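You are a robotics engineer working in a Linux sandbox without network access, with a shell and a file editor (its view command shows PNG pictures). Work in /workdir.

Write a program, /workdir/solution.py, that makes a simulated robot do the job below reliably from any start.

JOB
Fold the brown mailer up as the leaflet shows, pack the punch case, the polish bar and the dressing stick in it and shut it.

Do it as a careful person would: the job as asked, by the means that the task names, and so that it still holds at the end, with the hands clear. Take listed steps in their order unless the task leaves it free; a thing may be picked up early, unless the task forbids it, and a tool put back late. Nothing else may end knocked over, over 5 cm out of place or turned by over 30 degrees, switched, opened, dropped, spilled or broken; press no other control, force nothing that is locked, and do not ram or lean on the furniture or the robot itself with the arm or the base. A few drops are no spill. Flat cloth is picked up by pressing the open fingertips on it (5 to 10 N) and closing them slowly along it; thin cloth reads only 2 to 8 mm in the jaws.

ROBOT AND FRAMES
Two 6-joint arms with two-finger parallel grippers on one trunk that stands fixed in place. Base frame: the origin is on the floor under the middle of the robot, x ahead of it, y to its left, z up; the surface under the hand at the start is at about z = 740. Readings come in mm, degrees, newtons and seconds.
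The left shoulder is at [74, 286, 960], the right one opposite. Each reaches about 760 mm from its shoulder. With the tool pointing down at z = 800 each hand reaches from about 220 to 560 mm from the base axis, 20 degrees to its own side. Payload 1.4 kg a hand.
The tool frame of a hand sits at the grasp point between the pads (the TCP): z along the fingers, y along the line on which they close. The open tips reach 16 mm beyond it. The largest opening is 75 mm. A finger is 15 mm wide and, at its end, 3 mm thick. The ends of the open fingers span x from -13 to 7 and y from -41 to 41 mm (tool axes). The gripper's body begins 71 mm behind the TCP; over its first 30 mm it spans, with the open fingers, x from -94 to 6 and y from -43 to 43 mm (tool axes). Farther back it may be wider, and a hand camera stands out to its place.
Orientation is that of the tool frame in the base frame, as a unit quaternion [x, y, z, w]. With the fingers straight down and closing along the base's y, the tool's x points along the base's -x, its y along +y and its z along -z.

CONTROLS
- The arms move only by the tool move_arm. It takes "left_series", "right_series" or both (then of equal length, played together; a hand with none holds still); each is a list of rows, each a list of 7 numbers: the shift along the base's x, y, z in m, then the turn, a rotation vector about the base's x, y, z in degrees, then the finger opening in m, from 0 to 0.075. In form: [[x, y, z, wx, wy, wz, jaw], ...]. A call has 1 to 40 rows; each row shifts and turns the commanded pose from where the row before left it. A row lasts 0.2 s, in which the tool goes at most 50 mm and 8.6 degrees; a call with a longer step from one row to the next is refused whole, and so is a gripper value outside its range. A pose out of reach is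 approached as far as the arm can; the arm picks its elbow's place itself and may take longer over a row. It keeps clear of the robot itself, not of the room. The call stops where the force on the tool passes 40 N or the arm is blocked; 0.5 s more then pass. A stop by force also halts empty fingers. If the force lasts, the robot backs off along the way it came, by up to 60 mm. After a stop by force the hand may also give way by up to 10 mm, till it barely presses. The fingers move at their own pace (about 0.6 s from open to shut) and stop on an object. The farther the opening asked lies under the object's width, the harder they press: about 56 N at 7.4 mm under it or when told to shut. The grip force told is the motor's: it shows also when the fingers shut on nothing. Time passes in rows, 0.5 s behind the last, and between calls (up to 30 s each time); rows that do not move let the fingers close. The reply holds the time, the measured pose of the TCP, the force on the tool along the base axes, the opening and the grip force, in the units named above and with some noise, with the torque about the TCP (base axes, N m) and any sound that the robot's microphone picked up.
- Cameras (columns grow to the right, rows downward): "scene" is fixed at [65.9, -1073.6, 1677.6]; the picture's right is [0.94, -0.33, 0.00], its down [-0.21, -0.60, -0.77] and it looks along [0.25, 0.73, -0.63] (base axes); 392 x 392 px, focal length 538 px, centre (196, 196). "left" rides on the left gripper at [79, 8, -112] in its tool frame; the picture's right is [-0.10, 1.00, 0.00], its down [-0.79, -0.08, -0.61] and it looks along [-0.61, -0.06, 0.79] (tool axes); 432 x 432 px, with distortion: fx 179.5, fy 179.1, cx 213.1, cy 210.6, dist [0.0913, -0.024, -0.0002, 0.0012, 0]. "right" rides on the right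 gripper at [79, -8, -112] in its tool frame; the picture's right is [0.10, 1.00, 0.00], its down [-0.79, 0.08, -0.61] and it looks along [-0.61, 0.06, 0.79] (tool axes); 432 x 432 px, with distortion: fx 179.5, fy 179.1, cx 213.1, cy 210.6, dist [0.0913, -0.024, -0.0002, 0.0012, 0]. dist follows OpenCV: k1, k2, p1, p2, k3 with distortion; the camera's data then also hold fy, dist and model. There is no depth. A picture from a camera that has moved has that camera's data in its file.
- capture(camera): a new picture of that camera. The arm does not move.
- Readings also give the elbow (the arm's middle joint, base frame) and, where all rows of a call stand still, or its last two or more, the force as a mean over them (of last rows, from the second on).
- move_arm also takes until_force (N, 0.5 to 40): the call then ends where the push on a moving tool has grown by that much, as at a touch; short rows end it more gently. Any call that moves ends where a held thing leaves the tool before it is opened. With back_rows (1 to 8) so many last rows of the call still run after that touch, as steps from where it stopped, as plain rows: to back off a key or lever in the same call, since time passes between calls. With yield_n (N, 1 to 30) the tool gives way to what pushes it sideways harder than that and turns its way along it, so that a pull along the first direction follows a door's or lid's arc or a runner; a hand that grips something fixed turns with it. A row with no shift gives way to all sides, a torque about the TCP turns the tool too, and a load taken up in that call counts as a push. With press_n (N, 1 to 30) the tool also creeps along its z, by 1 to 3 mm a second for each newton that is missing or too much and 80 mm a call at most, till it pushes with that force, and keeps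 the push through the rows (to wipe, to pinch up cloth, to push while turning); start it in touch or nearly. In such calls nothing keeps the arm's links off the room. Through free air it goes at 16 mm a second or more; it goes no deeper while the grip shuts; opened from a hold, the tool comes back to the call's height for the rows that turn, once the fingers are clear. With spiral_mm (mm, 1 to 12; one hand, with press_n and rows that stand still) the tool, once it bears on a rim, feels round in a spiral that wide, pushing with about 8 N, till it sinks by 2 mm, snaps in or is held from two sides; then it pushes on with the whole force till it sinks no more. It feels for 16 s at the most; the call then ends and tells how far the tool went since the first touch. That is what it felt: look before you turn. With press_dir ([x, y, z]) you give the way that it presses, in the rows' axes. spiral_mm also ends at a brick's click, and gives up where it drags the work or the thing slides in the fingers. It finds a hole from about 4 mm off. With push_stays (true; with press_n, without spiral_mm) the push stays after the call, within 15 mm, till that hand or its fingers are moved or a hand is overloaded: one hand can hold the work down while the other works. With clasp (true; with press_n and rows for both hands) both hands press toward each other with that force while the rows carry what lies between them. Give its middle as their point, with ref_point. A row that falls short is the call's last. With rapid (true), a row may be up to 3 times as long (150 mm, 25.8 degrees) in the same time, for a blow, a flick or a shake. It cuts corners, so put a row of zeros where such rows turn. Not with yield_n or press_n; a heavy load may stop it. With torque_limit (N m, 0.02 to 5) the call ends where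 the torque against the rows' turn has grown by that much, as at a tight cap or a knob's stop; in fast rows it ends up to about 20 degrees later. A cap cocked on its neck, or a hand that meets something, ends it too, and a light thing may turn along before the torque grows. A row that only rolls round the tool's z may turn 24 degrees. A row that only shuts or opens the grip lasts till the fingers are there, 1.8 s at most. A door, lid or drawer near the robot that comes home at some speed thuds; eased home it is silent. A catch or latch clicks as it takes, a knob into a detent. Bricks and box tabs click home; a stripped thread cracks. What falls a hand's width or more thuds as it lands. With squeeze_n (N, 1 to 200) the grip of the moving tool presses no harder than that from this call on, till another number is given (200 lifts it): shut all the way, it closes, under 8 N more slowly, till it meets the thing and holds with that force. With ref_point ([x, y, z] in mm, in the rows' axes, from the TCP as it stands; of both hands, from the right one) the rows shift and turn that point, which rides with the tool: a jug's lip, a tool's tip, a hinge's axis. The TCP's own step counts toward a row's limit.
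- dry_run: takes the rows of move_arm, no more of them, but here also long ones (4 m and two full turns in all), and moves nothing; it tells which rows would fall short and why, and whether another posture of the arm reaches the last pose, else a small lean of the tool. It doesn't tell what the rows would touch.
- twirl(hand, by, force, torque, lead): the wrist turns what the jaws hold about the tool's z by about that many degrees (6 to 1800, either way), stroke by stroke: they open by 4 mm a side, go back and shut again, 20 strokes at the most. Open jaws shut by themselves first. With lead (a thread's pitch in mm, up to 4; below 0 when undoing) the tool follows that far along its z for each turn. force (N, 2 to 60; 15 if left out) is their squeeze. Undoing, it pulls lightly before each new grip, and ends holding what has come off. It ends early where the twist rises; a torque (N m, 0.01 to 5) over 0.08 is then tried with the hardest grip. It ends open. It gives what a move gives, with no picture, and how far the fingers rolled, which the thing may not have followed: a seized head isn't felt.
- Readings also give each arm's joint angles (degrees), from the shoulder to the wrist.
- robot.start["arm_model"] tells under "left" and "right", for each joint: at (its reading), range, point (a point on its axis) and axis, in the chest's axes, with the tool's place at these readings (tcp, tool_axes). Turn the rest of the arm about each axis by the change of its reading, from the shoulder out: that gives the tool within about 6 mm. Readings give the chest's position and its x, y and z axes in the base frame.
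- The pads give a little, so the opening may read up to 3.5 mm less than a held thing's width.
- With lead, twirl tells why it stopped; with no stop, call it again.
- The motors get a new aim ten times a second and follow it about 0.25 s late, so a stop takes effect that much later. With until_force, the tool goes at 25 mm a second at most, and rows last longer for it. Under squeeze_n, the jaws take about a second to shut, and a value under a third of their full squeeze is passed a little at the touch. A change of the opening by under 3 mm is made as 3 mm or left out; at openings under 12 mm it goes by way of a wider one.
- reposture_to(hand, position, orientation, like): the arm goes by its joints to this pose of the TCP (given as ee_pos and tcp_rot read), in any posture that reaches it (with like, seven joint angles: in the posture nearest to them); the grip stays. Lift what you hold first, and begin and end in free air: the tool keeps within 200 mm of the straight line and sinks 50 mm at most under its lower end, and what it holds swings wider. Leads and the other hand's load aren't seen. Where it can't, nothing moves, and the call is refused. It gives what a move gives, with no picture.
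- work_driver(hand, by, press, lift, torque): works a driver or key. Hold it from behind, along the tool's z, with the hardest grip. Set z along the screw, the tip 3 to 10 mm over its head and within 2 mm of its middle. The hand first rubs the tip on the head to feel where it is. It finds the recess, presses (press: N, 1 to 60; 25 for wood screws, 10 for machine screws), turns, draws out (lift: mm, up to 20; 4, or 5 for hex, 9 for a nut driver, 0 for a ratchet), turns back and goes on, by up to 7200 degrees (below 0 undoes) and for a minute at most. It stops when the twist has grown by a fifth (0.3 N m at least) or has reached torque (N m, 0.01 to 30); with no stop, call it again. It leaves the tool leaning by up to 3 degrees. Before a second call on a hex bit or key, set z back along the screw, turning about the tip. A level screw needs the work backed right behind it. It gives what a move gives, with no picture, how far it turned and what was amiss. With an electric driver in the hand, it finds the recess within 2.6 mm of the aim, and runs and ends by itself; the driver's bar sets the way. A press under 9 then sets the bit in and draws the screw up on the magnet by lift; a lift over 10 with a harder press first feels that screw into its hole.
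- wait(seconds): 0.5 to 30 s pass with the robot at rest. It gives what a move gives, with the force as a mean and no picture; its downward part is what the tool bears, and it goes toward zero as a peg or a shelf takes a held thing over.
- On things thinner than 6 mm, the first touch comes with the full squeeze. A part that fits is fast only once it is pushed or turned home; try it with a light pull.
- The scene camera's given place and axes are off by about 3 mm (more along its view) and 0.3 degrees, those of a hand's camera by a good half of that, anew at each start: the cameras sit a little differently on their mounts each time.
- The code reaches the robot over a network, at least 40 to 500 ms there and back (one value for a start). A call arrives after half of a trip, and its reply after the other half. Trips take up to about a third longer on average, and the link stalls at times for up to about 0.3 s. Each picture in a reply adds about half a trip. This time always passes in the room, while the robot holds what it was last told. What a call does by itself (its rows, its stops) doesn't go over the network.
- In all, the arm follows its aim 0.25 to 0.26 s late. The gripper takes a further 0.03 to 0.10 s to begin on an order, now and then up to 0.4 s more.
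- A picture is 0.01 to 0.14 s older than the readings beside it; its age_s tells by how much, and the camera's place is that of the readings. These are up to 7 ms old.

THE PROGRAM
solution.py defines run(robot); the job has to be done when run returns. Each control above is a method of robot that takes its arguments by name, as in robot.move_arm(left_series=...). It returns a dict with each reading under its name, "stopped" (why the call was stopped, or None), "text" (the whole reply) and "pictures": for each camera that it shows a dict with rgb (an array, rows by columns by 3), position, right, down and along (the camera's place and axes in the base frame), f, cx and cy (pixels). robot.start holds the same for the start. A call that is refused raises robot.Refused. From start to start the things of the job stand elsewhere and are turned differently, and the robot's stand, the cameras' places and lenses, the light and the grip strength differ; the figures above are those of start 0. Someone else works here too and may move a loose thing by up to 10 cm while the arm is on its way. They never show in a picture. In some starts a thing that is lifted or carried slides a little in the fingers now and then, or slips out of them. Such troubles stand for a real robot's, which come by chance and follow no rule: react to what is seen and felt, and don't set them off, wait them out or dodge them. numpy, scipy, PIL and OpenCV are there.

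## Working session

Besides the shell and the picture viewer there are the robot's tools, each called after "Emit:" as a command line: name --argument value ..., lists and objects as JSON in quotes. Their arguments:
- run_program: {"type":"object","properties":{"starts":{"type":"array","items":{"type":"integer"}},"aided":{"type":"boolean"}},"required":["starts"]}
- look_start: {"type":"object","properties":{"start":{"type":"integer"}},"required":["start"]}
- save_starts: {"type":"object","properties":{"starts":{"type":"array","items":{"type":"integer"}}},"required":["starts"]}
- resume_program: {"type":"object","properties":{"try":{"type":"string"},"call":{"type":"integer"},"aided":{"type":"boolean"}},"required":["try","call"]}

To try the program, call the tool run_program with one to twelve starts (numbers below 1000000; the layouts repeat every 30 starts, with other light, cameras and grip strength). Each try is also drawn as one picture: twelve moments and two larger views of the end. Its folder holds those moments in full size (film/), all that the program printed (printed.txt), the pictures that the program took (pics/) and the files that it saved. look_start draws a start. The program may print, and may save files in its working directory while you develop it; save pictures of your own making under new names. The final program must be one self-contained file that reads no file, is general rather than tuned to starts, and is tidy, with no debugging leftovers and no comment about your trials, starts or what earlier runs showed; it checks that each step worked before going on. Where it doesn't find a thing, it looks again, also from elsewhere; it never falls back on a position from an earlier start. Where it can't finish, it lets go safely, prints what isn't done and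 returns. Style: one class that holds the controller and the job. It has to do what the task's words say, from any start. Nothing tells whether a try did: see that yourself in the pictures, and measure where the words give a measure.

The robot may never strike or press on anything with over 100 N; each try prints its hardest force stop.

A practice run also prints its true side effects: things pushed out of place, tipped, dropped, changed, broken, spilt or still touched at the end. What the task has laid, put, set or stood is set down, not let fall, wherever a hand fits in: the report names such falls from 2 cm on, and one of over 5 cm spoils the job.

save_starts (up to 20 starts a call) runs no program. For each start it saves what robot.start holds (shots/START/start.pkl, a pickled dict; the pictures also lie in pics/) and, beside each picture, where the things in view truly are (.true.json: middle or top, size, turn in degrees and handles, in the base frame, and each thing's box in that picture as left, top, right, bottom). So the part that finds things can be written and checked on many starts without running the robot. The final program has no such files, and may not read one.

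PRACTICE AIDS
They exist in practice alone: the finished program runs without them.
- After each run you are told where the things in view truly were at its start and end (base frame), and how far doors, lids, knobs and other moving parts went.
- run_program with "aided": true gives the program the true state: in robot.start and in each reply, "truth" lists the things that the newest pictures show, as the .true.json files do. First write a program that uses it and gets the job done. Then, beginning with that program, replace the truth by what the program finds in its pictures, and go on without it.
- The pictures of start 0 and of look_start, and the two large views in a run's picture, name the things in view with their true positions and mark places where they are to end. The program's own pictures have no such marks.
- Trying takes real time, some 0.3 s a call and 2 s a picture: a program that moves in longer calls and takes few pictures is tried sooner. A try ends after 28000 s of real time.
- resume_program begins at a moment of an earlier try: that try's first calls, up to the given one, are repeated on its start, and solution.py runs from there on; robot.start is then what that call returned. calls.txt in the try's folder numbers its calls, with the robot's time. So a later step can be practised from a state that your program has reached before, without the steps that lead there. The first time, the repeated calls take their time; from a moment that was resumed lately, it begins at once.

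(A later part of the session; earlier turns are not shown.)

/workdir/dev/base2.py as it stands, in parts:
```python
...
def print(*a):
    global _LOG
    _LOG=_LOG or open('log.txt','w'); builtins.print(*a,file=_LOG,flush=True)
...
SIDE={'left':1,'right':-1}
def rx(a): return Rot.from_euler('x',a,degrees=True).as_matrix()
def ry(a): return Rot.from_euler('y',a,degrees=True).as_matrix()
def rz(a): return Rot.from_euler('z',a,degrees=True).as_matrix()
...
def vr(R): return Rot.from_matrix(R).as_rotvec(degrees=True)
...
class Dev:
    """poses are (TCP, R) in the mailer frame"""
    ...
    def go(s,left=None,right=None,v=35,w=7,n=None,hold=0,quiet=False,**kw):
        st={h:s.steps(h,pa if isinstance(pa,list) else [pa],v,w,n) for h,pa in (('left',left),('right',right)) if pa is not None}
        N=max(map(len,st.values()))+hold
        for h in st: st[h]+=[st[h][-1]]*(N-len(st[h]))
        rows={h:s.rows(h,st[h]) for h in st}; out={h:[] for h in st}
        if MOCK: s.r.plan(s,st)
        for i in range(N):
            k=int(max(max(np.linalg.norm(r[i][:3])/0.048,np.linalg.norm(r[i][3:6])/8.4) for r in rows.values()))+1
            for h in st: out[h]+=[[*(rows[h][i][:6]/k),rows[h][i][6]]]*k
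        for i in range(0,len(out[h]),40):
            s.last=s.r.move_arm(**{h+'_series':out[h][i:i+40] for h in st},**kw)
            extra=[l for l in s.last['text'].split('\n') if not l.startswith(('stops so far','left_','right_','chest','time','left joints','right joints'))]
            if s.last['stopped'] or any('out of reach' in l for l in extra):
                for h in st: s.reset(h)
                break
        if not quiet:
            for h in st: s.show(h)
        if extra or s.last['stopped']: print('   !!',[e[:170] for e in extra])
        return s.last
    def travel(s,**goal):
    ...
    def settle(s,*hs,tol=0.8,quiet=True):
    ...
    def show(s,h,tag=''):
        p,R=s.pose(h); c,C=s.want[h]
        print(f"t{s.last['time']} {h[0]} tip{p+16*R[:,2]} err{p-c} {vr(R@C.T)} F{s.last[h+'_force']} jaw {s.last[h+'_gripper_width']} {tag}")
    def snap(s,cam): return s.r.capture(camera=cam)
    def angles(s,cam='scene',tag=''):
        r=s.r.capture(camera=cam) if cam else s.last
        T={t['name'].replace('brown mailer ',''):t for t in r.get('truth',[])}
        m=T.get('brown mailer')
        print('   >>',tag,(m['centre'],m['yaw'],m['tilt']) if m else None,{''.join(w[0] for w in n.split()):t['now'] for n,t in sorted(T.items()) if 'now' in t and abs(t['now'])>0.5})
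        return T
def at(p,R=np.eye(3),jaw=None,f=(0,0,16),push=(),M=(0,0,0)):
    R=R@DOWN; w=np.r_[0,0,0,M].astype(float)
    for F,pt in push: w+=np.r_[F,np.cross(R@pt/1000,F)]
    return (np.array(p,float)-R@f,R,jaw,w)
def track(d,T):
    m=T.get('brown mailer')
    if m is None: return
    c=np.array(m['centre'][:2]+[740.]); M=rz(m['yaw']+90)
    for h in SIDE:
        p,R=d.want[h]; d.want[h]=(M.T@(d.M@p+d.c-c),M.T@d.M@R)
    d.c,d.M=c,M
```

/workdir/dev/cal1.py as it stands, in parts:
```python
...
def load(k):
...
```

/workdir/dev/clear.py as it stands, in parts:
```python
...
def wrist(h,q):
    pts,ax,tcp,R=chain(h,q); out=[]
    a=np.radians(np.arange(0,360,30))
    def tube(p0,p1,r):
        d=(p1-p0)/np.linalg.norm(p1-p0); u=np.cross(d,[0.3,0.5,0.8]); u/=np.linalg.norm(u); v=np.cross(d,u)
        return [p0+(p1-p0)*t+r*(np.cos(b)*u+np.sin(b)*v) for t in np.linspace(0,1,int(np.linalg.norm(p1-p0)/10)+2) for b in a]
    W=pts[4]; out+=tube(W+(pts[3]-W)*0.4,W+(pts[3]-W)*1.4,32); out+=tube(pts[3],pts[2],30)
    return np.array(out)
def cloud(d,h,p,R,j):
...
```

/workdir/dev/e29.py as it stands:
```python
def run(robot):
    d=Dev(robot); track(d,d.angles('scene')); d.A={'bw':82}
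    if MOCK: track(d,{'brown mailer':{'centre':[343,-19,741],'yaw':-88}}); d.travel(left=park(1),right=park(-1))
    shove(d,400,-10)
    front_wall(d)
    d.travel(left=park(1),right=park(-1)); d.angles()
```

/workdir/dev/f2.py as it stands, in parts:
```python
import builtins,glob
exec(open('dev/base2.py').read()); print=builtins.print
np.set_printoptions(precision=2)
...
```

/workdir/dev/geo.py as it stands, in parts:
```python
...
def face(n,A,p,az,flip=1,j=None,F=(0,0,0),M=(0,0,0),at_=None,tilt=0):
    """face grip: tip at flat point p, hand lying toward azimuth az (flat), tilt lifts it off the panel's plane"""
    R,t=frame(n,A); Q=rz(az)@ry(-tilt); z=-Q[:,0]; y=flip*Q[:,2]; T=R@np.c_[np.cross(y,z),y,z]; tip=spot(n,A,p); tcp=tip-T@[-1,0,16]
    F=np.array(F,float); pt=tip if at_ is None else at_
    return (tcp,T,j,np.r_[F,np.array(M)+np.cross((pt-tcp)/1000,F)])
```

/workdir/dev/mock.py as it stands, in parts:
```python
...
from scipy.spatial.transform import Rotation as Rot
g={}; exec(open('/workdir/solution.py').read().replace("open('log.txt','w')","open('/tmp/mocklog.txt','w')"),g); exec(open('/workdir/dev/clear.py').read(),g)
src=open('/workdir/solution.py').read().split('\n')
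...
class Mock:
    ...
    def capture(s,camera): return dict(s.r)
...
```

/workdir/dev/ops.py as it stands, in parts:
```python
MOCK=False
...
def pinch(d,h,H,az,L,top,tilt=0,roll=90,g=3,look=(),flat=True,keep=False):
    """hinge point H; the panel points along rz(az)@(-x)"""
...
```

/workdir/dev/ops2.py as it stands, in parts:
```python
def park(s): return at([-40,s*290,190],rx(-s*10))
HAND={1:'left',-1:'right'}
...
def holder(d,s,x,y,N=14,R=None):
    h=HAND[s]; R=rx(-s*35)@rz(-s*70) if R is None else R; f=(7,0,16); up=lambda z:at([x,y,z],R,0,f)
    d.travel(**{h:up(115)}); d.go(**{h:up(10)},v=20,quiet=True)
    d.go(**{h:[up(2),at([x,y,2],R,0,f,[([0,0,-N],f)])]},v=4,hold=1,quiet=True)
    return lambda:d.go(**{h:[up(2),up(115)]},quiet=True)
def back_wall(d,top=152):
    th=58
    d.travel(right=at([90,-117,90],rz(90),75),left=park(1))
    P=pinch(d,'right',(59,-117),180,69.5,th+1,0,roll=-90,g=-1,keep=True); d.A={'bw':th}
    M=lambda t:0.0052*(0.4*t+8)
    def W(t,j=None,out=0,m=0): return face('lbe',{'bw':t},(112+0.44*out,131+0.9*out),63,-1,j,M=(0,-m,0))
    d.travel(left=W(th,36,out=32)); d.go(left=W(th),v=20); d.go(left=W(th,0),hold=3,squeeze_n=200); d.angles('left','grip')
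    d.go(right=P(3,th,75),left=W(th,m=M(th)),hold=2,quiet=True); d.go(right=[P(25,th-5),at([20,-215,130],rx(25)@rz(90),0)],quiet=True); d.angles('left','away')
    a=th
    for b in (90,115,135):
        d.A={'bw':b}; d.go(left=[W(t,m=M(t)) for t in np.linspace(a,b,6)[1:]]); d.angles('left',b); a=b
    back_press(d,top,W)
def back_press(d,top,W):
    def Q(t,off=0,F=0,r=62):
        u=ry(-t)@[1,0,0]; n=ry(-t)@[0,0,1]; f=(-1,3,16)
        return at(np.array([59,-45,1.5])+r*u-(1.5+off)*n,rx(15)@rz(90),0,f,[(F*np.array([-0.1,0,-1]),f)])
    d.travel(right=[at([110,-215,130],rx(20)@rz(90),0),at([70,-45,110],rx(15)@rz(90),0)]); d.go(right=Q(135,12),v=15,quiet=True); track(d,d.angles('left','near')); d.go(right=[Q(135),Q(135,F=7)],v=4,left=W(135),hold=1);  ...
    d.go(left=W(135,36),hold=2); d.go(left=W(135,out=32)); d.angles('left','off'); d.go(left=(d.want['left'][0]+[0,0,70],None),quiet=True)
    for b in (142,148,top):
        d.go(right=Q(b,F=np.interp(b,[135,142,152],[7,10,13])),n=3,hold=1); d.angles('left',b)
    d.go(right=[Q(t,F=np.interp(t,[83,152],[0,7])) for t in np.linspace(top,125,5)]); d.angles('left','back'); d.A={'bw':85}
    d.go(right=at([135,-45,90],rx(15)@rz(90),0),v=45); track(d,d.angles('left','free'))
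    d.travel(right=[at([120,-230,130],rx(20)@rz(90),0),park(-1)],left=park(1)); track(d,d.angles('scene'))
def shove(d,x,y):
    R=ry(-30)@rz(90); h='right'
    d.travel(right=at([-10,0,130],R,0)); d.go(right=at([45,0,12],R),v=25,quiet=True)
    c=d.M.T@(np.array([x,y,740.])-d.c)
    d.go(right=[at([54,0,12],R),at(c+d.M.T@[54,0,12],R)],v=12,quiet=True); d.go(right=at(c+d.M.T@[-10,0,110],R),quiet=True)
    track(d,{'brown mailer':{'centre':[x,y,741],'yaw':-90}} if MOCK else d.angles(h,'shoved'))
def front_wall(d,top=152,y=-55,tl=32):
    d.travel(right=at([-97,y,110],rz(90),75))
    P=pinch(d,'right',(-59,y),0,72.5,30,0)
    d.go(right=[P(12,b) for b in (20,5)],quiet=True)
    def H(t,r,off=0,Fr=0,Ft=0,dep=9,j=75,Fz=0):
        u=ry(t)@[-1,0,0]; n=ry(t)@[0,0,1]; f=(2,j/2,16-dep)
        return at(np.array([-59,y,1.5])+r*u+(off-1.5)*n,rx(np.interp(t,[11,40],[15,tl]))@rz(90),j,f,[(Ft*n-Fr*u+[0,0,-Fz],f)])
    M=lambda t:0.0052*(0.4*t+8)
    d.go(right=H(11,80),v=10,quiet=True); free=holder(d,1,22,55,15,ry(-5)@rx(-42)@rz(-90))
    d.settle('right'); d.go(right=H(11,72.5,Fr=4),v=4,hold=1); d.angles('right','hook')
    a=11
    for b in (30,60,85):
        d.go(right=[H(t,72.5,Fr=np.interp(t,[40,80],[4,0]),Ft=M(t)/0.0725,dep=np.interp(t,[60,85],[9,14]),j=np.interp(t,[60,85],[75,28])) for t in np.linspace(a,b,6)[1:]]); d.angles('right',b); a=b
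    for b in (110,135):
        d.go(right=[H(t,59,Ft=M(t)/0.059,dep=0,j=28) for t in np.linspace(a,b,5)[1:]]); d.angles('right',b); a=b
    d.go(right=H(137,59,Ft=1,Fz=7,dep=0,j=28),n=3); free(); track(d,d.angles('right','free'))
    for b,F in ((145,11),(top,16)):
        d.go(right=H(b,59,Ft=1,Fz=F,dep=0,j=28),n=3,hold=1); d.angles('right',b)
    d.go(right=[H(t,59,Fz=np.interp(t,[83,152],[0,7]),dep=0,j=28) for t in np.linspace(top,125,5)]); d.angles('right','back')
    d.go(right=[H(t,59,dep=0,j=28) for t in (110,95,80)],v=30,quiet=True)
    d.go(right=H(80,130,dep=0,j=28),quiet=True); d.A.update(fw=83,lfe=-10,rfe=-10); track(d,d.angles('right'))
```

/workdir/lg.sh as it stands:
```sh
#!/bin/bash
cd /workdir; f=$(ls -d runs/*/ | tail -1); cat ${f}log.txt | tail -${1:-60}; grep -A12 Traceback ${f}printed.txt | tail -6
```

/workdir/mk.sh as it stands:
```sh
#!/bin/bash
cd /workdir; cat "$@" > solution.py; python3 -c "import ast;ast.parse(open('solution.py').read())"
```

View /workdir/v/a.png

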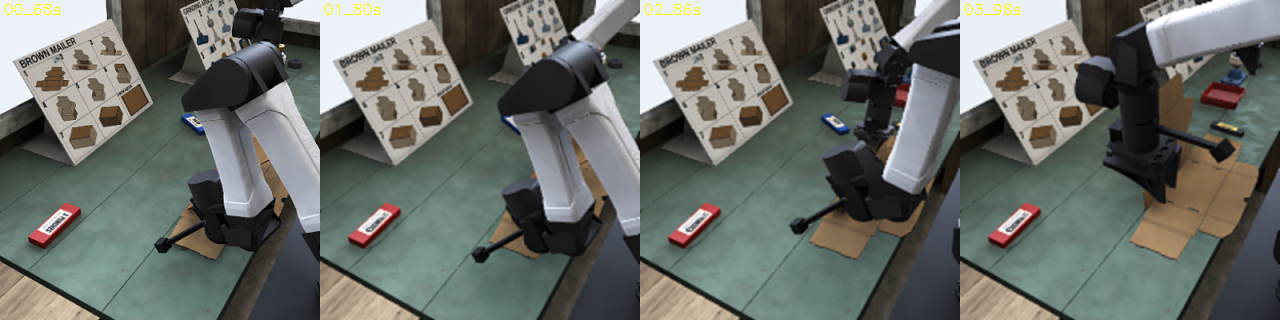

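```bash
cd /workdir && python3 - <<'E'
s=open('dev/clear.py').read()
s=s.replace("    return np.array(out)","    out+=tube(W,W+85*ax[4]*SIDE[h],30)\n    return np.array(out)")
open('dev/clear.py','w').write(s)
s=open('dev/base2.py').read()
s=s.replace("        if not quiet:\n            for h in st: s.show(h)\n","        if not quiet:\n            for h in st: s.show(h)\n        s.delta(s.last)\n")
a=s.index("    def angles(s"); b=s.index("def at(")
s=s[:a]+'''    def delta(s,r,tag=None):
        T={t['name'].replace('brown mailer ',''):t for t in r.get('truth',[])}; m=T.get('brown mailer'); old=s.__dict__.setdefault('seen',{})
        new={''.join(w[0] for w in n.split()):t['now'] for n,t in sorted(T.items()) if 'now' in t}
        ch={k:v for k,v in new.items() if abs(v-old.get(k,0))>1.5}; old.update(ch)
        if m and np.abs(np.r_[m['centre'],m['yaw']*2,m['tilt']*2]-old.get('m',0)).max()>2.5: old['m']=np.r_[m['centre'],m['yaw']*2,m['tilt']*2]; ch['m']=[int(v) for v in (*m['centre'],m['yaw']+90,m['tilt'])]
        if ch or tag: print(f"   > {s.last['time']:.0f}",tag or '',' '.join(f'{k}={v}' for k,v in ch.items()))
        return T
    def angles(s,cam='scene',tag=''): return s.delta(s.r.capture(camera=cam) if cam else s.last,str(tag))
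'''+s[b:]
open('dev/base2.py','w').write(s)
s=open('dev/ops2.py').read()
s=s.replace("def front_wall(d,top=152,y=-55,tl=32)","def front_wall(d,top=152,y=-52,tl=35)").replace("holder(d,1,22,55,15,ry(-5)@rx(-42)@rz(-90))","holder(d,1,22,22,20,ry(-5)@rx(-44)@rz(-90))")
s=s.replace("d.go(right=[at([54,0,12],R),at(c+d.M.T@[54,0,12],R)],v=12,quiet=True);","d.go(right=at([54,0,12],R),v=12); d.go(right=at(c+d.M.T@[54,0,12],R),v=12);").replace("d.travel(right=at([-10,0,130],R,0));","d.travel(right=at([-10,0,130],R,0)); d.angles('right','above');")
open('dev/ops2.py','w').write(s)
E
./mk.sh dev/base2.py dev/geo.py dev/ops.py dev/ops2.py dev/e29.py; python3 dev/mock.py
```

```text
line [290, 264] {'r rack/bw': 1, 'r rack/lid': 0, 'r rack/lbe': 3, 'r rack/lwing': 0, 'r cyl/lid': 0, 'r arm/lid': 0, 'r arm/tuck': 0, 'r arm/lwing': 0}
line [290, 264] {'r rack/lid': 0, 'r rack/lwing': 0}
line [291, 268, 192, 187] {'r arm/lid': 1}
line [291, 268, 194, 187] {'r arm/lid': 1}
line [291, 274, 234, 108] {'hands': -3}
line [291, 274, 234] {'l arm/lid': 2, 'l arm/tuck': 0, 'hands': -9}
line [291, 274, 235] {'l arm/lid': 1, 'l arm/tuck': 2, 'l arm/lwing': 6, 'hands': -2}
line [291, 275] {'hands': -8}
line [291, 278] {'hands': -10}
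line [291, 281, 236] {'l arm/lid': 1, 'l arm/tuck': 0, 'l arm/lwing': 6}
line [291, 283] {'r arm/tuck': 4}
line [291, 283] {'r arm/tuck': 0}
line [291, 284] {'r arm/tuck': 0}
```

```bash
cd /workdir
python3 - <<'E'
import json,pickle,numpy as np
for n in range(30):
    T=json.load(open(f'/workdir/shots/{n}/pics/000_scene.true.json')) if __import__('os').path.exists(f'/workdir/shots/{n}/pics/000_scene.true.json') else None
    if T is None: print(__import__('os').listdir(f'/workdir/shots/{n}/pics')); break
    if n==0: print(type(T), [t['name'] for t in (T if isinstance(T,list) else T['things'])])
E
sed -n '/^def back_wall/,/^def back_press/p' dev/ops2.py | head -3
```

```text
<class 'dict'> ['brown mailer', 'punch case', 'brown mailer inside', 'polish bar', 'dressing stick', 'brown mailer right wall top', 'brown mailer right inner wall', 'brown mailer right front ear', 'brown mailer right outer wall', 'brown mailer left outer wall', 'brown mailer left front ear', 'brown mailer front wall', 'brown mailer left wall top', 'brown mailer right back ear', 'brown mailer left back ear', 'brown mailer left inner wall']
def back_wall(d,top=152):
    th=58
    d.travel(right=at([90,-117,90],rz(90),75),left=park(1))
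```

```bash
cd /workdir && python3 - <<'E'
s=open('dev/ops2.py').read()
a=s.index('def shove')
s=s[:a]+'''def drag3(d,x,y,yaw,Y=205,N=6,first=True):
    goal=np.array([x,y,740.]); f=(0,0,16)
    def G(s,z,u=0,N=0,Ff=0):
        cn=d.M.T@(goal-d.c); a=vr(d.M.T@rz(yaw))[2]; p0=np.array([0,s*Y,0.]); p=u*cn+rz(u*a)@p0; e=cn+rz(a)@p0-p0
        return at(p+[0,0,z],d.M.T@rx(-s*8),0,f,[(np.array([0,0,-N])+Ff*e/(np.linalg.norm(e)+2),f)])
    for it in range(3):
        cn=d.M.T@(goal-d.c); a=vr(d.M.T@rz(yaw))[2]
        if np.linalg.norm(cn)<8 and abs(a)<2.5: break
        both=lambda fn,**k:d.go(**{HAND[s]:fn(s) for s in (1,-1)},quiet=True,**k)
        if it==0: d.travel(**{HAND[s]:G(s,110) for s in (1,-1)})
        both(lambda s:G(s,14)); both(lambda s:[G(s,2),G(s,2,N=N)],n=3)
        n=int((np.linalg.norm(cn)+abs(a)*3.6)/10)+2
        both(lambda s:[G(s,2,u,N,0.55*N) for u in np.linspace(0,1,n)]+[G(s,2,1,N,0.55*N)]*2+[G(s,2,1,N/2,0.27*N),G(s,2,1),G(s,14,1),G(s,30,1)],n=1)
        track(d,{'brown mailer':{'centre':[x,y,741],'yaw':yaw-90}} if MOCK else d.angles('scene','drag'))
    d.go(**{h:(d.want[h][0]+[0,0,90],None) for h in SIDE},quiet=True)
def front_wall(d,top=152,y=-68):
    d.travel(right=at([-97,y,110],rz(-90),75),left=at([20,110,130],rx(-25),0))
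    P=pinch(d,'right',(-59,y),0,72.5,30,0,roll=-90)
    d.go(right=[P(12,b) for b in (20,5)],quiet=True)
    def H(t,r,off=0,Fr=0,Ft=0,dep=9,j=75,Fz=0):
        u=ry(t)@[-1,0,0]; n=ry(t)@[0,0,1]; f=(-1,-j/2,16-dep)
        return at(np.array([-59,y,1.5])+r*u+(off-1.5)*n,rz(-90),j,f,[(Ft*n-Fr*u+[0,0,-Fz],f)])
    M=lambda t:0.0052*(0.4*t+8)
    d.go(right=H(11,80),v=10,quiet=True); free=holder(d,1,28,-10,20,rx(-35))
    d.settle('right'); d.go(right=H(11,72.5,Fr=4),v=4,hold=1); d.angles('left','hook')
    a=11
    for b in (30,60,85):
        d.A['fw']=b; d.go(right=[H(t,72.5,Fr=np.interp(t,[40,80],[4,0]),Ft=M(t)/0.0725,dep=np.interp(t,[60,85],[9,14]),j=np.interp(t,[60,85],[75,28])) for t in np.linspace(a,b,6)[1:]]); a=b
    for b in (110,135):
        d.A['fw']=b; d.go(right=[H(t,59,Ft=M(t)/0.059,dep=0,j=28) for t in np.linspace(a,b,5)[1:]]); a=b
    d.go(right=H(137,59,Ft=1,Fz=7,dep=0,j=28),n=3); free(); track(d,d.angles('left','free'))
    for b,F in ((145,11),(top,16)):
        d.go(right=H(b,59,Ft=1,Fz=F,dep=0,j=28),n=3,hold=1)
    d.go(right=[H(t,59,Fz=np.interp(t,[83,152],[0,7]),dep=0,j=28) for t in np.linspace(top,125,5)])
    d.go(right=[H(t,59,dep=0,j=28) for t in (110,95,85)],v=30,quiet=True)
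    d.go(right=H(85,130,dep=0,j=28),quiet=True); d.A.update(fw=83,lfe=-10,rfe=-10); track(d,d.angles('left','done'))
'''
s=s.replace("d.travel(right=at([90,-117,90],rz(90),75),left=park(1))","d.travel(right=[at([-20,-117,140],rz(0),75),at([90,-117,90],rz(90),75)],left=park(1))")
s=s.replace("keep=True); d.A={'bw':th}","keep=True); d.A['bw']=th").replace("d.A={'bw':b};","d.A['bw']=b;").replace("d.angles('left','back'); d.A={'bw':85}","d.angles('left','back')").replace("track(d,d.angles('left','free'))\n    d.travel(right=[at([120","track(d,d.angles('left','free')); d.A['bw']=85\n    d.travel(right=[at([120")
s=s.replace("[7,10,13]","[7,12,17]")
open('dev/ops2.py','w').write(s)
E
cat > dev/e30.py <<'E'
def run(robot):
    d=Dev(robot); d.travel(left=park(1),right=park(-1)); d.angles()
    drag3(d,X0,-55,20)
    front_wall(d)
    back_wall(d)
X0=325
E
./mk.sh dev/base2.py dev/geo.py dev/ops.py dev/ops2.py dev/e30.py; python3 dev/mock.py; sed -i 's/X0=325/X0=375/' solution.py; echo; python3 dev/mock.py; grep -n "^def " solution.py | tail -12 | tr '\n' ' '
```

```text
line [298, 272, 268] {'l cam/robot': -17}
line [299, 292] {'hands': 5}
line [299, 293] {'hands': 5}
line [300, 240, 192, 187] {'r arm/robot': 5}
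line [300, 244] {'r arm/robot': 6}
line [300, 247] {'l cyl/robot': 0, 'l arm/robot': -20}
call 44 line [300, 247] left 2.1 [313.2  95.  791.8] [ 32.6  33.7 169.1 -85.9  68.2 -38.6]
line [300, 247] {'l rack/robot': -12, 'l cyl/robot': -52, 'l arm/robot': -100}
call 45 line [300, 247] left -33.7 [300.5  86.7 781.2] [  46.2   61.   169.4 -121.7   87.3  -49.8]
line [300, 248, 253] {'l rack/robot': -12, 'l cyl/robot': -52, 'l arm/robot': -100}
call 48 line [300, 248, 253] left -32.9 [297.1  86.6 776.8] [  46.2   61.1  169.4 -120.9   86.7  -48.2]
line [300, 248, 254] {'l rack/robot': -12, 'l cyl/robot': -52, 'l arm/robot': -100}
call 49 line [300, 248, 254] left -32.9 [297.1  86.6 776.8] [  46.2   61.1  169.4 -120.9   86.7  -48.2]
line [300, 248, 254] {'l rack/robot': -31, 'l cyl/robot': -71, 'l arm/robot': -120}
call 50 line [300, 248, 254] left -47.9 [274.9 113.1 786.1] [  44.7   69.8  176.6 -135.9   85.   -48.5]
line [300, 248, 254] {'l rack/robot': -31, 'l cyl/robot': -63, 'l arm/robot': -76}
call 51 line [300, 248, 254] left -31.4 [275.4 112.9 822.3] [  44.6   47.6  182.  -119.4   85.   -48.6]
line [300, 248, 259, 108] {'l rack/robot': -9, 'l cyl/robot': 1, 'l cam/robot': -33}
call 57 line [300, 248, 259, 108] left -5.4 [283.  110.3 847.7] [ 43.4   9.  180.4 -77.1  84.8 -44. ]

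line [299, 292] {'hands': 5}
line [299, 293] {'hands': 5}
line [300, 247] {'l cyl/robot': -2, 'l arm/robot': -58}
call 45 line [300, 247] left -17.7 [347.5  89.2 780.8] [  36.1   52.1  163.2 -105.7   77.7  -53.1]
182:def pinch(d,h,H,az,L,top,tilt=0,roll=90,g=3,look=(),flat=True,keep=False): 196:def hold(d,h,x,y,N=14,lean=35): 201:def wingpose(s,th,psi,w,beta,l=62,r=42,j=None,F=0,off=0): 208:def side_wall(d,h,crease=True,fin=200,seq2=([(30,25,44),(55,28,46),(75,30,48)],[(90,35,51),(95,48,54)],[(95,60,56),(95,72,58)],[(92,84,58),(90,90,58)]),lb=10): 228:def park(s): return at([-40,s*290,190],rx(-s*10)) 230:def back_off(d,h,dist,j=None): 232:def holder(d,s,x,y,N=14,R=None): 237:def back_wall(d,top=152): 249:def back_press(d,top,W): 260:def drag3(d,x,y,yaw,Y=205,N=6,first=True): 275:def front_wall(d,top=152,y=-68): 296:def run(robot): Traceback (most recent call last):
  File "/workdir/dev/mock.py", line 40, in <module>
    g['run'](Mock())
    ~~~~~~~~^^^^^^^^
  File "<string>", line 300, in run
  File "<string>", line 248, in back_wall
  File "<string>", line 253, in back_press
  File "<string>", line 105, in travel
TypeError: unsupported operand type(s) for -: 'NoneType' and 'float'
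```

```bash
cd /workdir && python3 - <<'E'
s=open('dev/ops2.py').read()
s=s.replace("return face('lbe',{'bw':t},(112","return face('lbe',{'bw':t,'lbe':np.interp(t,[58,80,105,135],[5,0,0,-9])},(112")
s=s.replace("d.M.T@rx(-s*8),0,f","d.M.T@rx(-s*8)@rz(-s*45),0,f")
s=s.replace("holder(d,1,28,-10,20,rx(-35))","holder(d,1,28,-5,20,rx(-38))")
open('dev/ops2.py','w').write(s)
E
cat > dev/e30.py <<'E'
def run(robot):
    d=Dev(robot); d.travel(left=park(1),right=park(-1)); d.angles()
    drag3(d,X0,-40,20)
    front_wall(d); d.travel(left=park(1),right=park(-1)); d.angles()
    drag3(d,min(X0,350),-15,0)
    back_wall(d)
X0=320
E
./mk.sh dev/base2.py dev/geo.py dev/ops.py dev/ops2.py dev/e30.py; python3 dev/mock.py; sed -i 's/X0=320/X0=385/' solution.py; echo; python3 dev/mock.py
```

```text
line [298, 272, 268] {'l cam/robot': 1}
line [299, 292] {'hands': 5}
line [299, 293] {'hands': 5}
line [300, 270, 268] {'l cam/robot': 1}
line [300, 270, 268] {'l cam/robot': 1}
line [300, 272, 268] {'l cam/robot': 1}
line [301, 240, 192, 187] {'r arm/robot': 1}
line [301, 244] {'r arm/robot': 2}

line [299, 292] {'hands': 5}
line [299, 293] {'hands': 5}
call 32 line [299, 108] right 1.8 [ 450.  -328.3  946.3] [ -5.8  41.6  56.   86.2  79.5 -26.5]
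call 33 line [300, 269, 108] right 5.3 [ 453.  -316.5  937.1] [ -3.7  40.7  59.4  82.7  79.9 -27.7]
```

Emit:
run_program --starts '[27]' --aided true

```text
start 27: the program ran to its end; ended at 183 s after 103 calls; force stops 0; side effects: none; picture: runs/048_start27/film.png
truly, at the start (base frame, mm): brown mailer middle [372.0, 45.0, 741.0], turned -89.0 degrees; punch case middle [620.0, 321.0, 748.0], turned 93.0 degrees; brown mailer inside top [376.0, 45.0, 743.0], turned -89.0 degrees; polish bar middle [560.0, -230.0, 748.0], turned 149.0 degrees; dressing stick middle [361.0, -315.0, 748.0], turned -6.0 degrees; brown mailer right inner wall middle [376.0, -169.0, 741.0], turned to 0.0 degrees (shut 90.0, open 0.0); brown mailer right wall top middle [375.0, -130.0, 741.0], turned to 0.0 degrees (shut 90.0, open 0.0); brown mailer right outer wall middle [375.0, -90.0, 741.0], turned to -0.0 degrees (shut 90.0, open 0.0); brown mailer left front ear middle [276.0, 165.0, 741.0], turned to -0.0 degrees (shut 90.0, open 0.0); brown mailer left outer wall middle [370.0, 180.0, 741.0], turned to -0.0 degrees (shut 90.0, open 0.0); brown mailer right back ear middle [469.0, -75.0, 741.0], turned to 0.0 degrees (shut 90.0, open 0.0); brown mailer front wall middle [277.0, 43.0, 741.0], turned to -0.0 degrees (shut 90.0, open 0.0); brown mailer right front ear middle [280.0, -78.0, 741.0], turned to -0.0 degrees (shut 90.0, open 0.0); brown mailer left wall top middle [370.0, 220.0, 741.0], turned to 0.0 degrees (shut 90.0, open 0.0); brown mailer left inner wall middle [369.0, 259.0, 741.0], turned to 0.0 degrees (shut 90.0, open 0.0); brown mailer left back ear middle [465.0, 168.0, 741.0], turned to 0.0 degrees (shut 90.0, open 0.0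)
truly, at the end (base frame, mm): brown mailer middle [354.0, -18.0, 744.0], turned -89.0 degrees; punch case middle [620.0, 321.0, 748.0], turned 93.0 degrees; brown mailer inside top [358.0, -18.0, 745.0], turned -89.0 degrees; polish bar middle [563.0, -230.0, 748.0], turned 148.0 degrees; dressing stick middle [361.0, -315.0, 748.0], turned -6.0 degrees; brown mailer left inner wall middle [349.0, 196.0, 744.0], turned to 0.1 degrees (shut 90.0, open 0.0); brown mailer right inner wall middle [359.0, -232.0, 744.0], turned to 0.1 degrees (shut 90.0, open 0.0); brown mailer left wall top middle [350.0, 157.0, 744.0], turned to -0.1 degrees (shut 90.0, open 0.0); brown mailer right wall top middle [358.0, -193.0, 744.0], turned to 0.1 degrees (shut 90.0, open 0.0); brown mailer left front ear middle [286.0, 102.0, 781.0], turned to -7.4 degrees (shut 90.0, open 0.0); brown mailer right front ear middle [292.0, -141.0, 781.0], turned to -7.4 degrees (shut 90.0, open 0.0); brown mailer left outer wall middle [351.0, 117.0, 744.0], turned to 0.0 degrees (shut 90.0, open 0.0); brown mailer right outer wall middle [357.0, -153.0, 744.0], turned to 0.0 degrees (shut 90.0, open 0.0); brown mailer left back ear middle [445.0, 106.0, 742.0], turned to 0.0 degrees (shut 90.0, open 0.0); brown mailer right back ear middle [451.0, -137.0, 742.0], turned to -0.0 degrees (shut 90.0, open 0.0); scrap tray middle [445.0, -520.0, 755.0], turned -88.0 degrees
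truly, parts that move: brown mailer right inner wall turns from 90 (shut) to 0 (open) degrees: 0 at the start, 0 to 0.1 on the way, 0.1 at the end; brown mailer right wall top turns from 90 (shut) to 0 (open) degrees: 0 at the start, -0.1 to 0.1 on the way, 0.1 at the end; brown mailer right outer wall turns from 90 (shut) to 0 (open) degrees: -0 at the start, -0 to 0.1 on the way, 0 at the end; brown mailer left front ear turns from 90 (shut) to 0 (open) degrees: -0 at the start, -19.5 to -0 on the way, -7.4 at the end; brown mailer left outer wall turns from 90 (shut) to 0 (open) degrees: -0 at the start, -0 to 0.1 on the way, 0 at the end; brown mailer right back ear turns from 90 (shut) to 0 (open) degrees: 0 at the start, 0 to 6.4 on the way, -0 at the end; brown mailer front wall turns from 90 (shut) to 0 (open) degrees: -0 at the start, -0 to 146 on the way, 84 at the end; brown mailer right front ear turns from 90 (shut) to 0 (open) degrees: -0 at the start, -19.5 to 0.1 on the way, -7.4 at the end
```

```bash
cd /workdir && ./lg.sh 130
```

```text
   > 2  m=[372, 45, 741, 1, 0]
   > 14  m=[384, -26, 742, 17, 0]
   > 14 drag 
   > 21  m=[385, -37, 742, 19, 0]
   > 21 drag 
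t41.1 r tip[-102.9  -69.     3.8] err[-3.4 -1.9 -0.8] [-0.5  0.9 -0.5] F[-2.1, -2.5, 15.3] jaw 69.7 
   > 41  fw=9.2
t43.1 r tip[-95.4 -69.1  18.3] err[-0.8 -2.  -0.5] [-0.7  0.5 -0.4] F[-3.0, -0.6, 11.9] jaw 69.4 
   > 43  fw=32.3
   > 43 30 
   > 46  fw=10.3
   > 46 free 
t59.3 r tip[-99.9 -67.4   6.4] err[ 0.4 -0.3  0.1] [-0.3 -0.   0.1] F[-1.3, -0.9, 0.7] jaw 75.1 settled 3
t60.8 r tip[-93.7 -69.3   4.6] err[-0.6 -2.2 -0.3] [-0.4  0.2 -0.1] F[-5.6, -1.5, 2.4] jaw 75.1 
   > 61  fw=8.2
   > 61 hook 
t63.3 r tip[-86.9 -69.2  26.4] err[-1.8 -2.  -1. ] [-0.6  0.3  0. ] F[-3.0, 0.8, -3.2] jaw 75.1 
   > 63  fw=26.2
t65.1 r tip[-66.3 -69.   51.7] err[-6.8 -1.8 -2.9] [-0.6  1.6  0.3] F[-5.3, -1.5, -1.3] jaw 75.1 
   > 65  fw=52.6
t67.0 r tip[-68.8 -69.2  62.5] err[-15.   -2.1   2.9] [-0.1  3.7  0.7] F[-7.7, -2.3, 3.8] jaw 28.6 
   > 67  fw=71.0
t68.7 r tip[-11.9 -68.9  60.4] err[13.6 -1.9  2.9] [-0.1 -2.8 -0.1] F[-6.4, -3.1, -0.5] jaw 28.6 
   > 69  fw=119.3
t70.3 r tip[  5.5 -70.   47. ] err[ 9.3 -2.9  2.8] [-0.6 -2.1 -0.2] F[-3.7, -1.0, 2.8] jaw 28.6 
   > 70  fw=137.2 lfe=-4.1 rfe=-4.1
t71.8 r tip[  4.4 -70.2  43.8] err[ 7.  -3.1  0.9] [-0.4 -1.2  0.2] F[-1.2, 0.6, 7.2] jaw 28.2 
   > 72  lfe=-7.1 rfe=-7.1
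   > 74  fw=139.1
   > 74 free 
t76.5 r tip[  3.2 -69.2  37.3] err[ 0.7 -2.   0.8] [-0.6 -0.2  0.4] F[-0.7, 1.1, 12.4] jaw 28.6 
   > 76  fw=142.3 lfe=-11.4 rfe=-11.4
t78.2 r tip[  5.4 -69.3  33.2] err[-1.  -2.2  2.6] [-0.7  0.2  0.5] F[-3.8, -0.9, 17.7] jaw 28.2 
   > 78  fw=146.0 lfe=-19.5 rfe=-19.5
t80.3 r tip[-25.2 -68.6  42.7] err[-12.   -1.4  -8. ] [-0.7  2.7  0.1] F[6.3, 1.8, 0.1] jaw 28.2 
   > 80  fw=117.5 lfe=-7.4 rfe=-7.4
   > 82  fw=85.0 m=[390, -36, 742, 18, 0]
   > 83 done 
   > 100  m=[359, -23, 742, 5, 0]
   > 100 drag 
   > 107  m=[353, -18, 742, 1, 0]
   > 107 drag 
t126.9 r tip[  93.  -116.7    3.1] err[-2.1  1.3 -1.4] [ 0.2  0.3 -0.4] F[3.5, 1.2, 13.6] jaw 68.3 
   > 127  bw=7.6 rbe=6.4
t130.3 r tip[  72.3 -117.1   22.1] err[-4.7  0.6 -9.5] [0.4 2.3 1.1] F[3.8, 1.6, 6.7] jaw 49.3 
   > 130  bw=2.8 rbe=-0.0
   > 130 59 
t135.6 l tip[ 86.2 129.1  46.9] err[ 2.2 -2.2 -0.4] [-0.   0.   0.2] F[8.6, 2.6, -3.8] jaw 36.0 
t137.6 l tip[ 85.4 129.3  46.4] err[ 1.4 -2.  -0.9] [0.  0.2 0.3] F[-0.2, -0.2, -1.2] jaw 0.0 
   > 138 grip 
   > 140  m=[354, -18, 744, 1, 2]
   > 143 away 
t145.7 l tip[ 67.1 130.   54.5] err[ 7.9 -1.4  0.9] [-0.  -2.2 -0.4] F[3.8, 1.6, -2.2] jaw 0.0 
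   > 146 90 
t148.0 l tip[ 46.7 130.6  54.6] err[ 7.8 -0.8  4.9] [-0.2 -3.1 -0.4] F[1.7, 1.8, 2.2] jaw 0.0 
   > 148 115 
t150.5 l tip[ 32.1 129.9  47.8] err[ 5.7 -1.1  5.3] [ 0.  -3.3 -0.8] F[1.7, 3.0, 2.8] jaw 0.0 
   > 150 135 
   > 156 near 
t158.5 l tip[ 27.6 130.   41.5] err[ 1.4 -1.  -0.9] [ 0.1 -0.5 -0.2] F[0.0, -0.3, 1.4] jaw 0.0 
t158.5 r tip[  4.1 -58.1  33.1] err[-14.3 -11.4 -12.9] [-2.4  3.1 -0.1] F[1.0, 0.4, 1.4] jaw 0.0 
   > 158 press 
t160.7 l tip[ 26.7 129.7  40.6] err[ 0.5 -1.3 -1.7] [ 0.2 -0.2 -0.1] F[-0.8, 0.8, 0.1] jaw 36.0 
t161.7 l tip[ 20.9 159.8  56.5] err[1.5 0.3 0.9] [-0.1 -0.4 -0. ] F[0.4, -0.2, 0.5] jaw 36.0 
   > 162 off 
t165.2 r tip[-16.1 -69.3  16.4] err[-28.5 -22.1 -24. ] [-4.6  6.1 -0.2] F[0.5, 0.1, 1.0] jaw 0.0 
   > 165 142 
t167.5 r tip[-29.1 -75.1   4.5] err[-37.2 -27.5 -30.7] [-6.   7.8 -0.3] F[-4.2, -2.3, 1.2] jaw 0.0 
   > 168 148 
t169.7 r tip[-31.1 -74.9   1.4] err[-36.9 -27.1 -30. ] [-6.5  7.7 -0.3] F[1.3, 0.0, 5.4] jaw 0.0 
   > 170  m=[353, -18, 741, 1, 0]
   > 170 152 
t172.5 r tip[ 16.1 -52.8  41.8] err[-10.9  -6.4 -10.9] [-1.7  2.5  0.1] F[-2.7, -0.8, -0.1] jaw 0.0 
   > 172  m=[354, -18, 744, 1, 2]
   > 172 back 
t174.6 r tip[135.6 -41.   89.2] err[ 0.6  4.  -0.8] [ 0.  -0.1  0.1] F[-8.7, -3.7, -1.2] jaw 0.0 
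   > 175 free 
```

```bash
cd /workdir
awk '$2>105 && $2<131' runs/048_start27/calls.txt | tr '\n' ';'
cat > dev/e31.py <<'E'
def run(robot):
    d=Dev(robot); track(d,d.angles('right')); d.A={'fw':84}
    P=pinch(d,'right',(59,-117),180,69.5,59,0,roll=-90,g=-1,keep=True,look=(10,14,18,24,30,38,46,52))
E
./mk.sh dev/base2.py dev/geo.py dev/ops.py dev/ops2.py dev/e31.py
```

```text
58 107.1 s move_arm;59 107.5 s capture;60 109.2 s move_arm;61 115.4 s move_arm;62 116.6 s move_arm;63 117.9 s move_arm;64 119.2 s move_arm;65 120.4 s move_arm;66 122.7 s move_arm;67 126.9 s move_arm;68 130.3 s move_arm;69 130.6 s capture;
```

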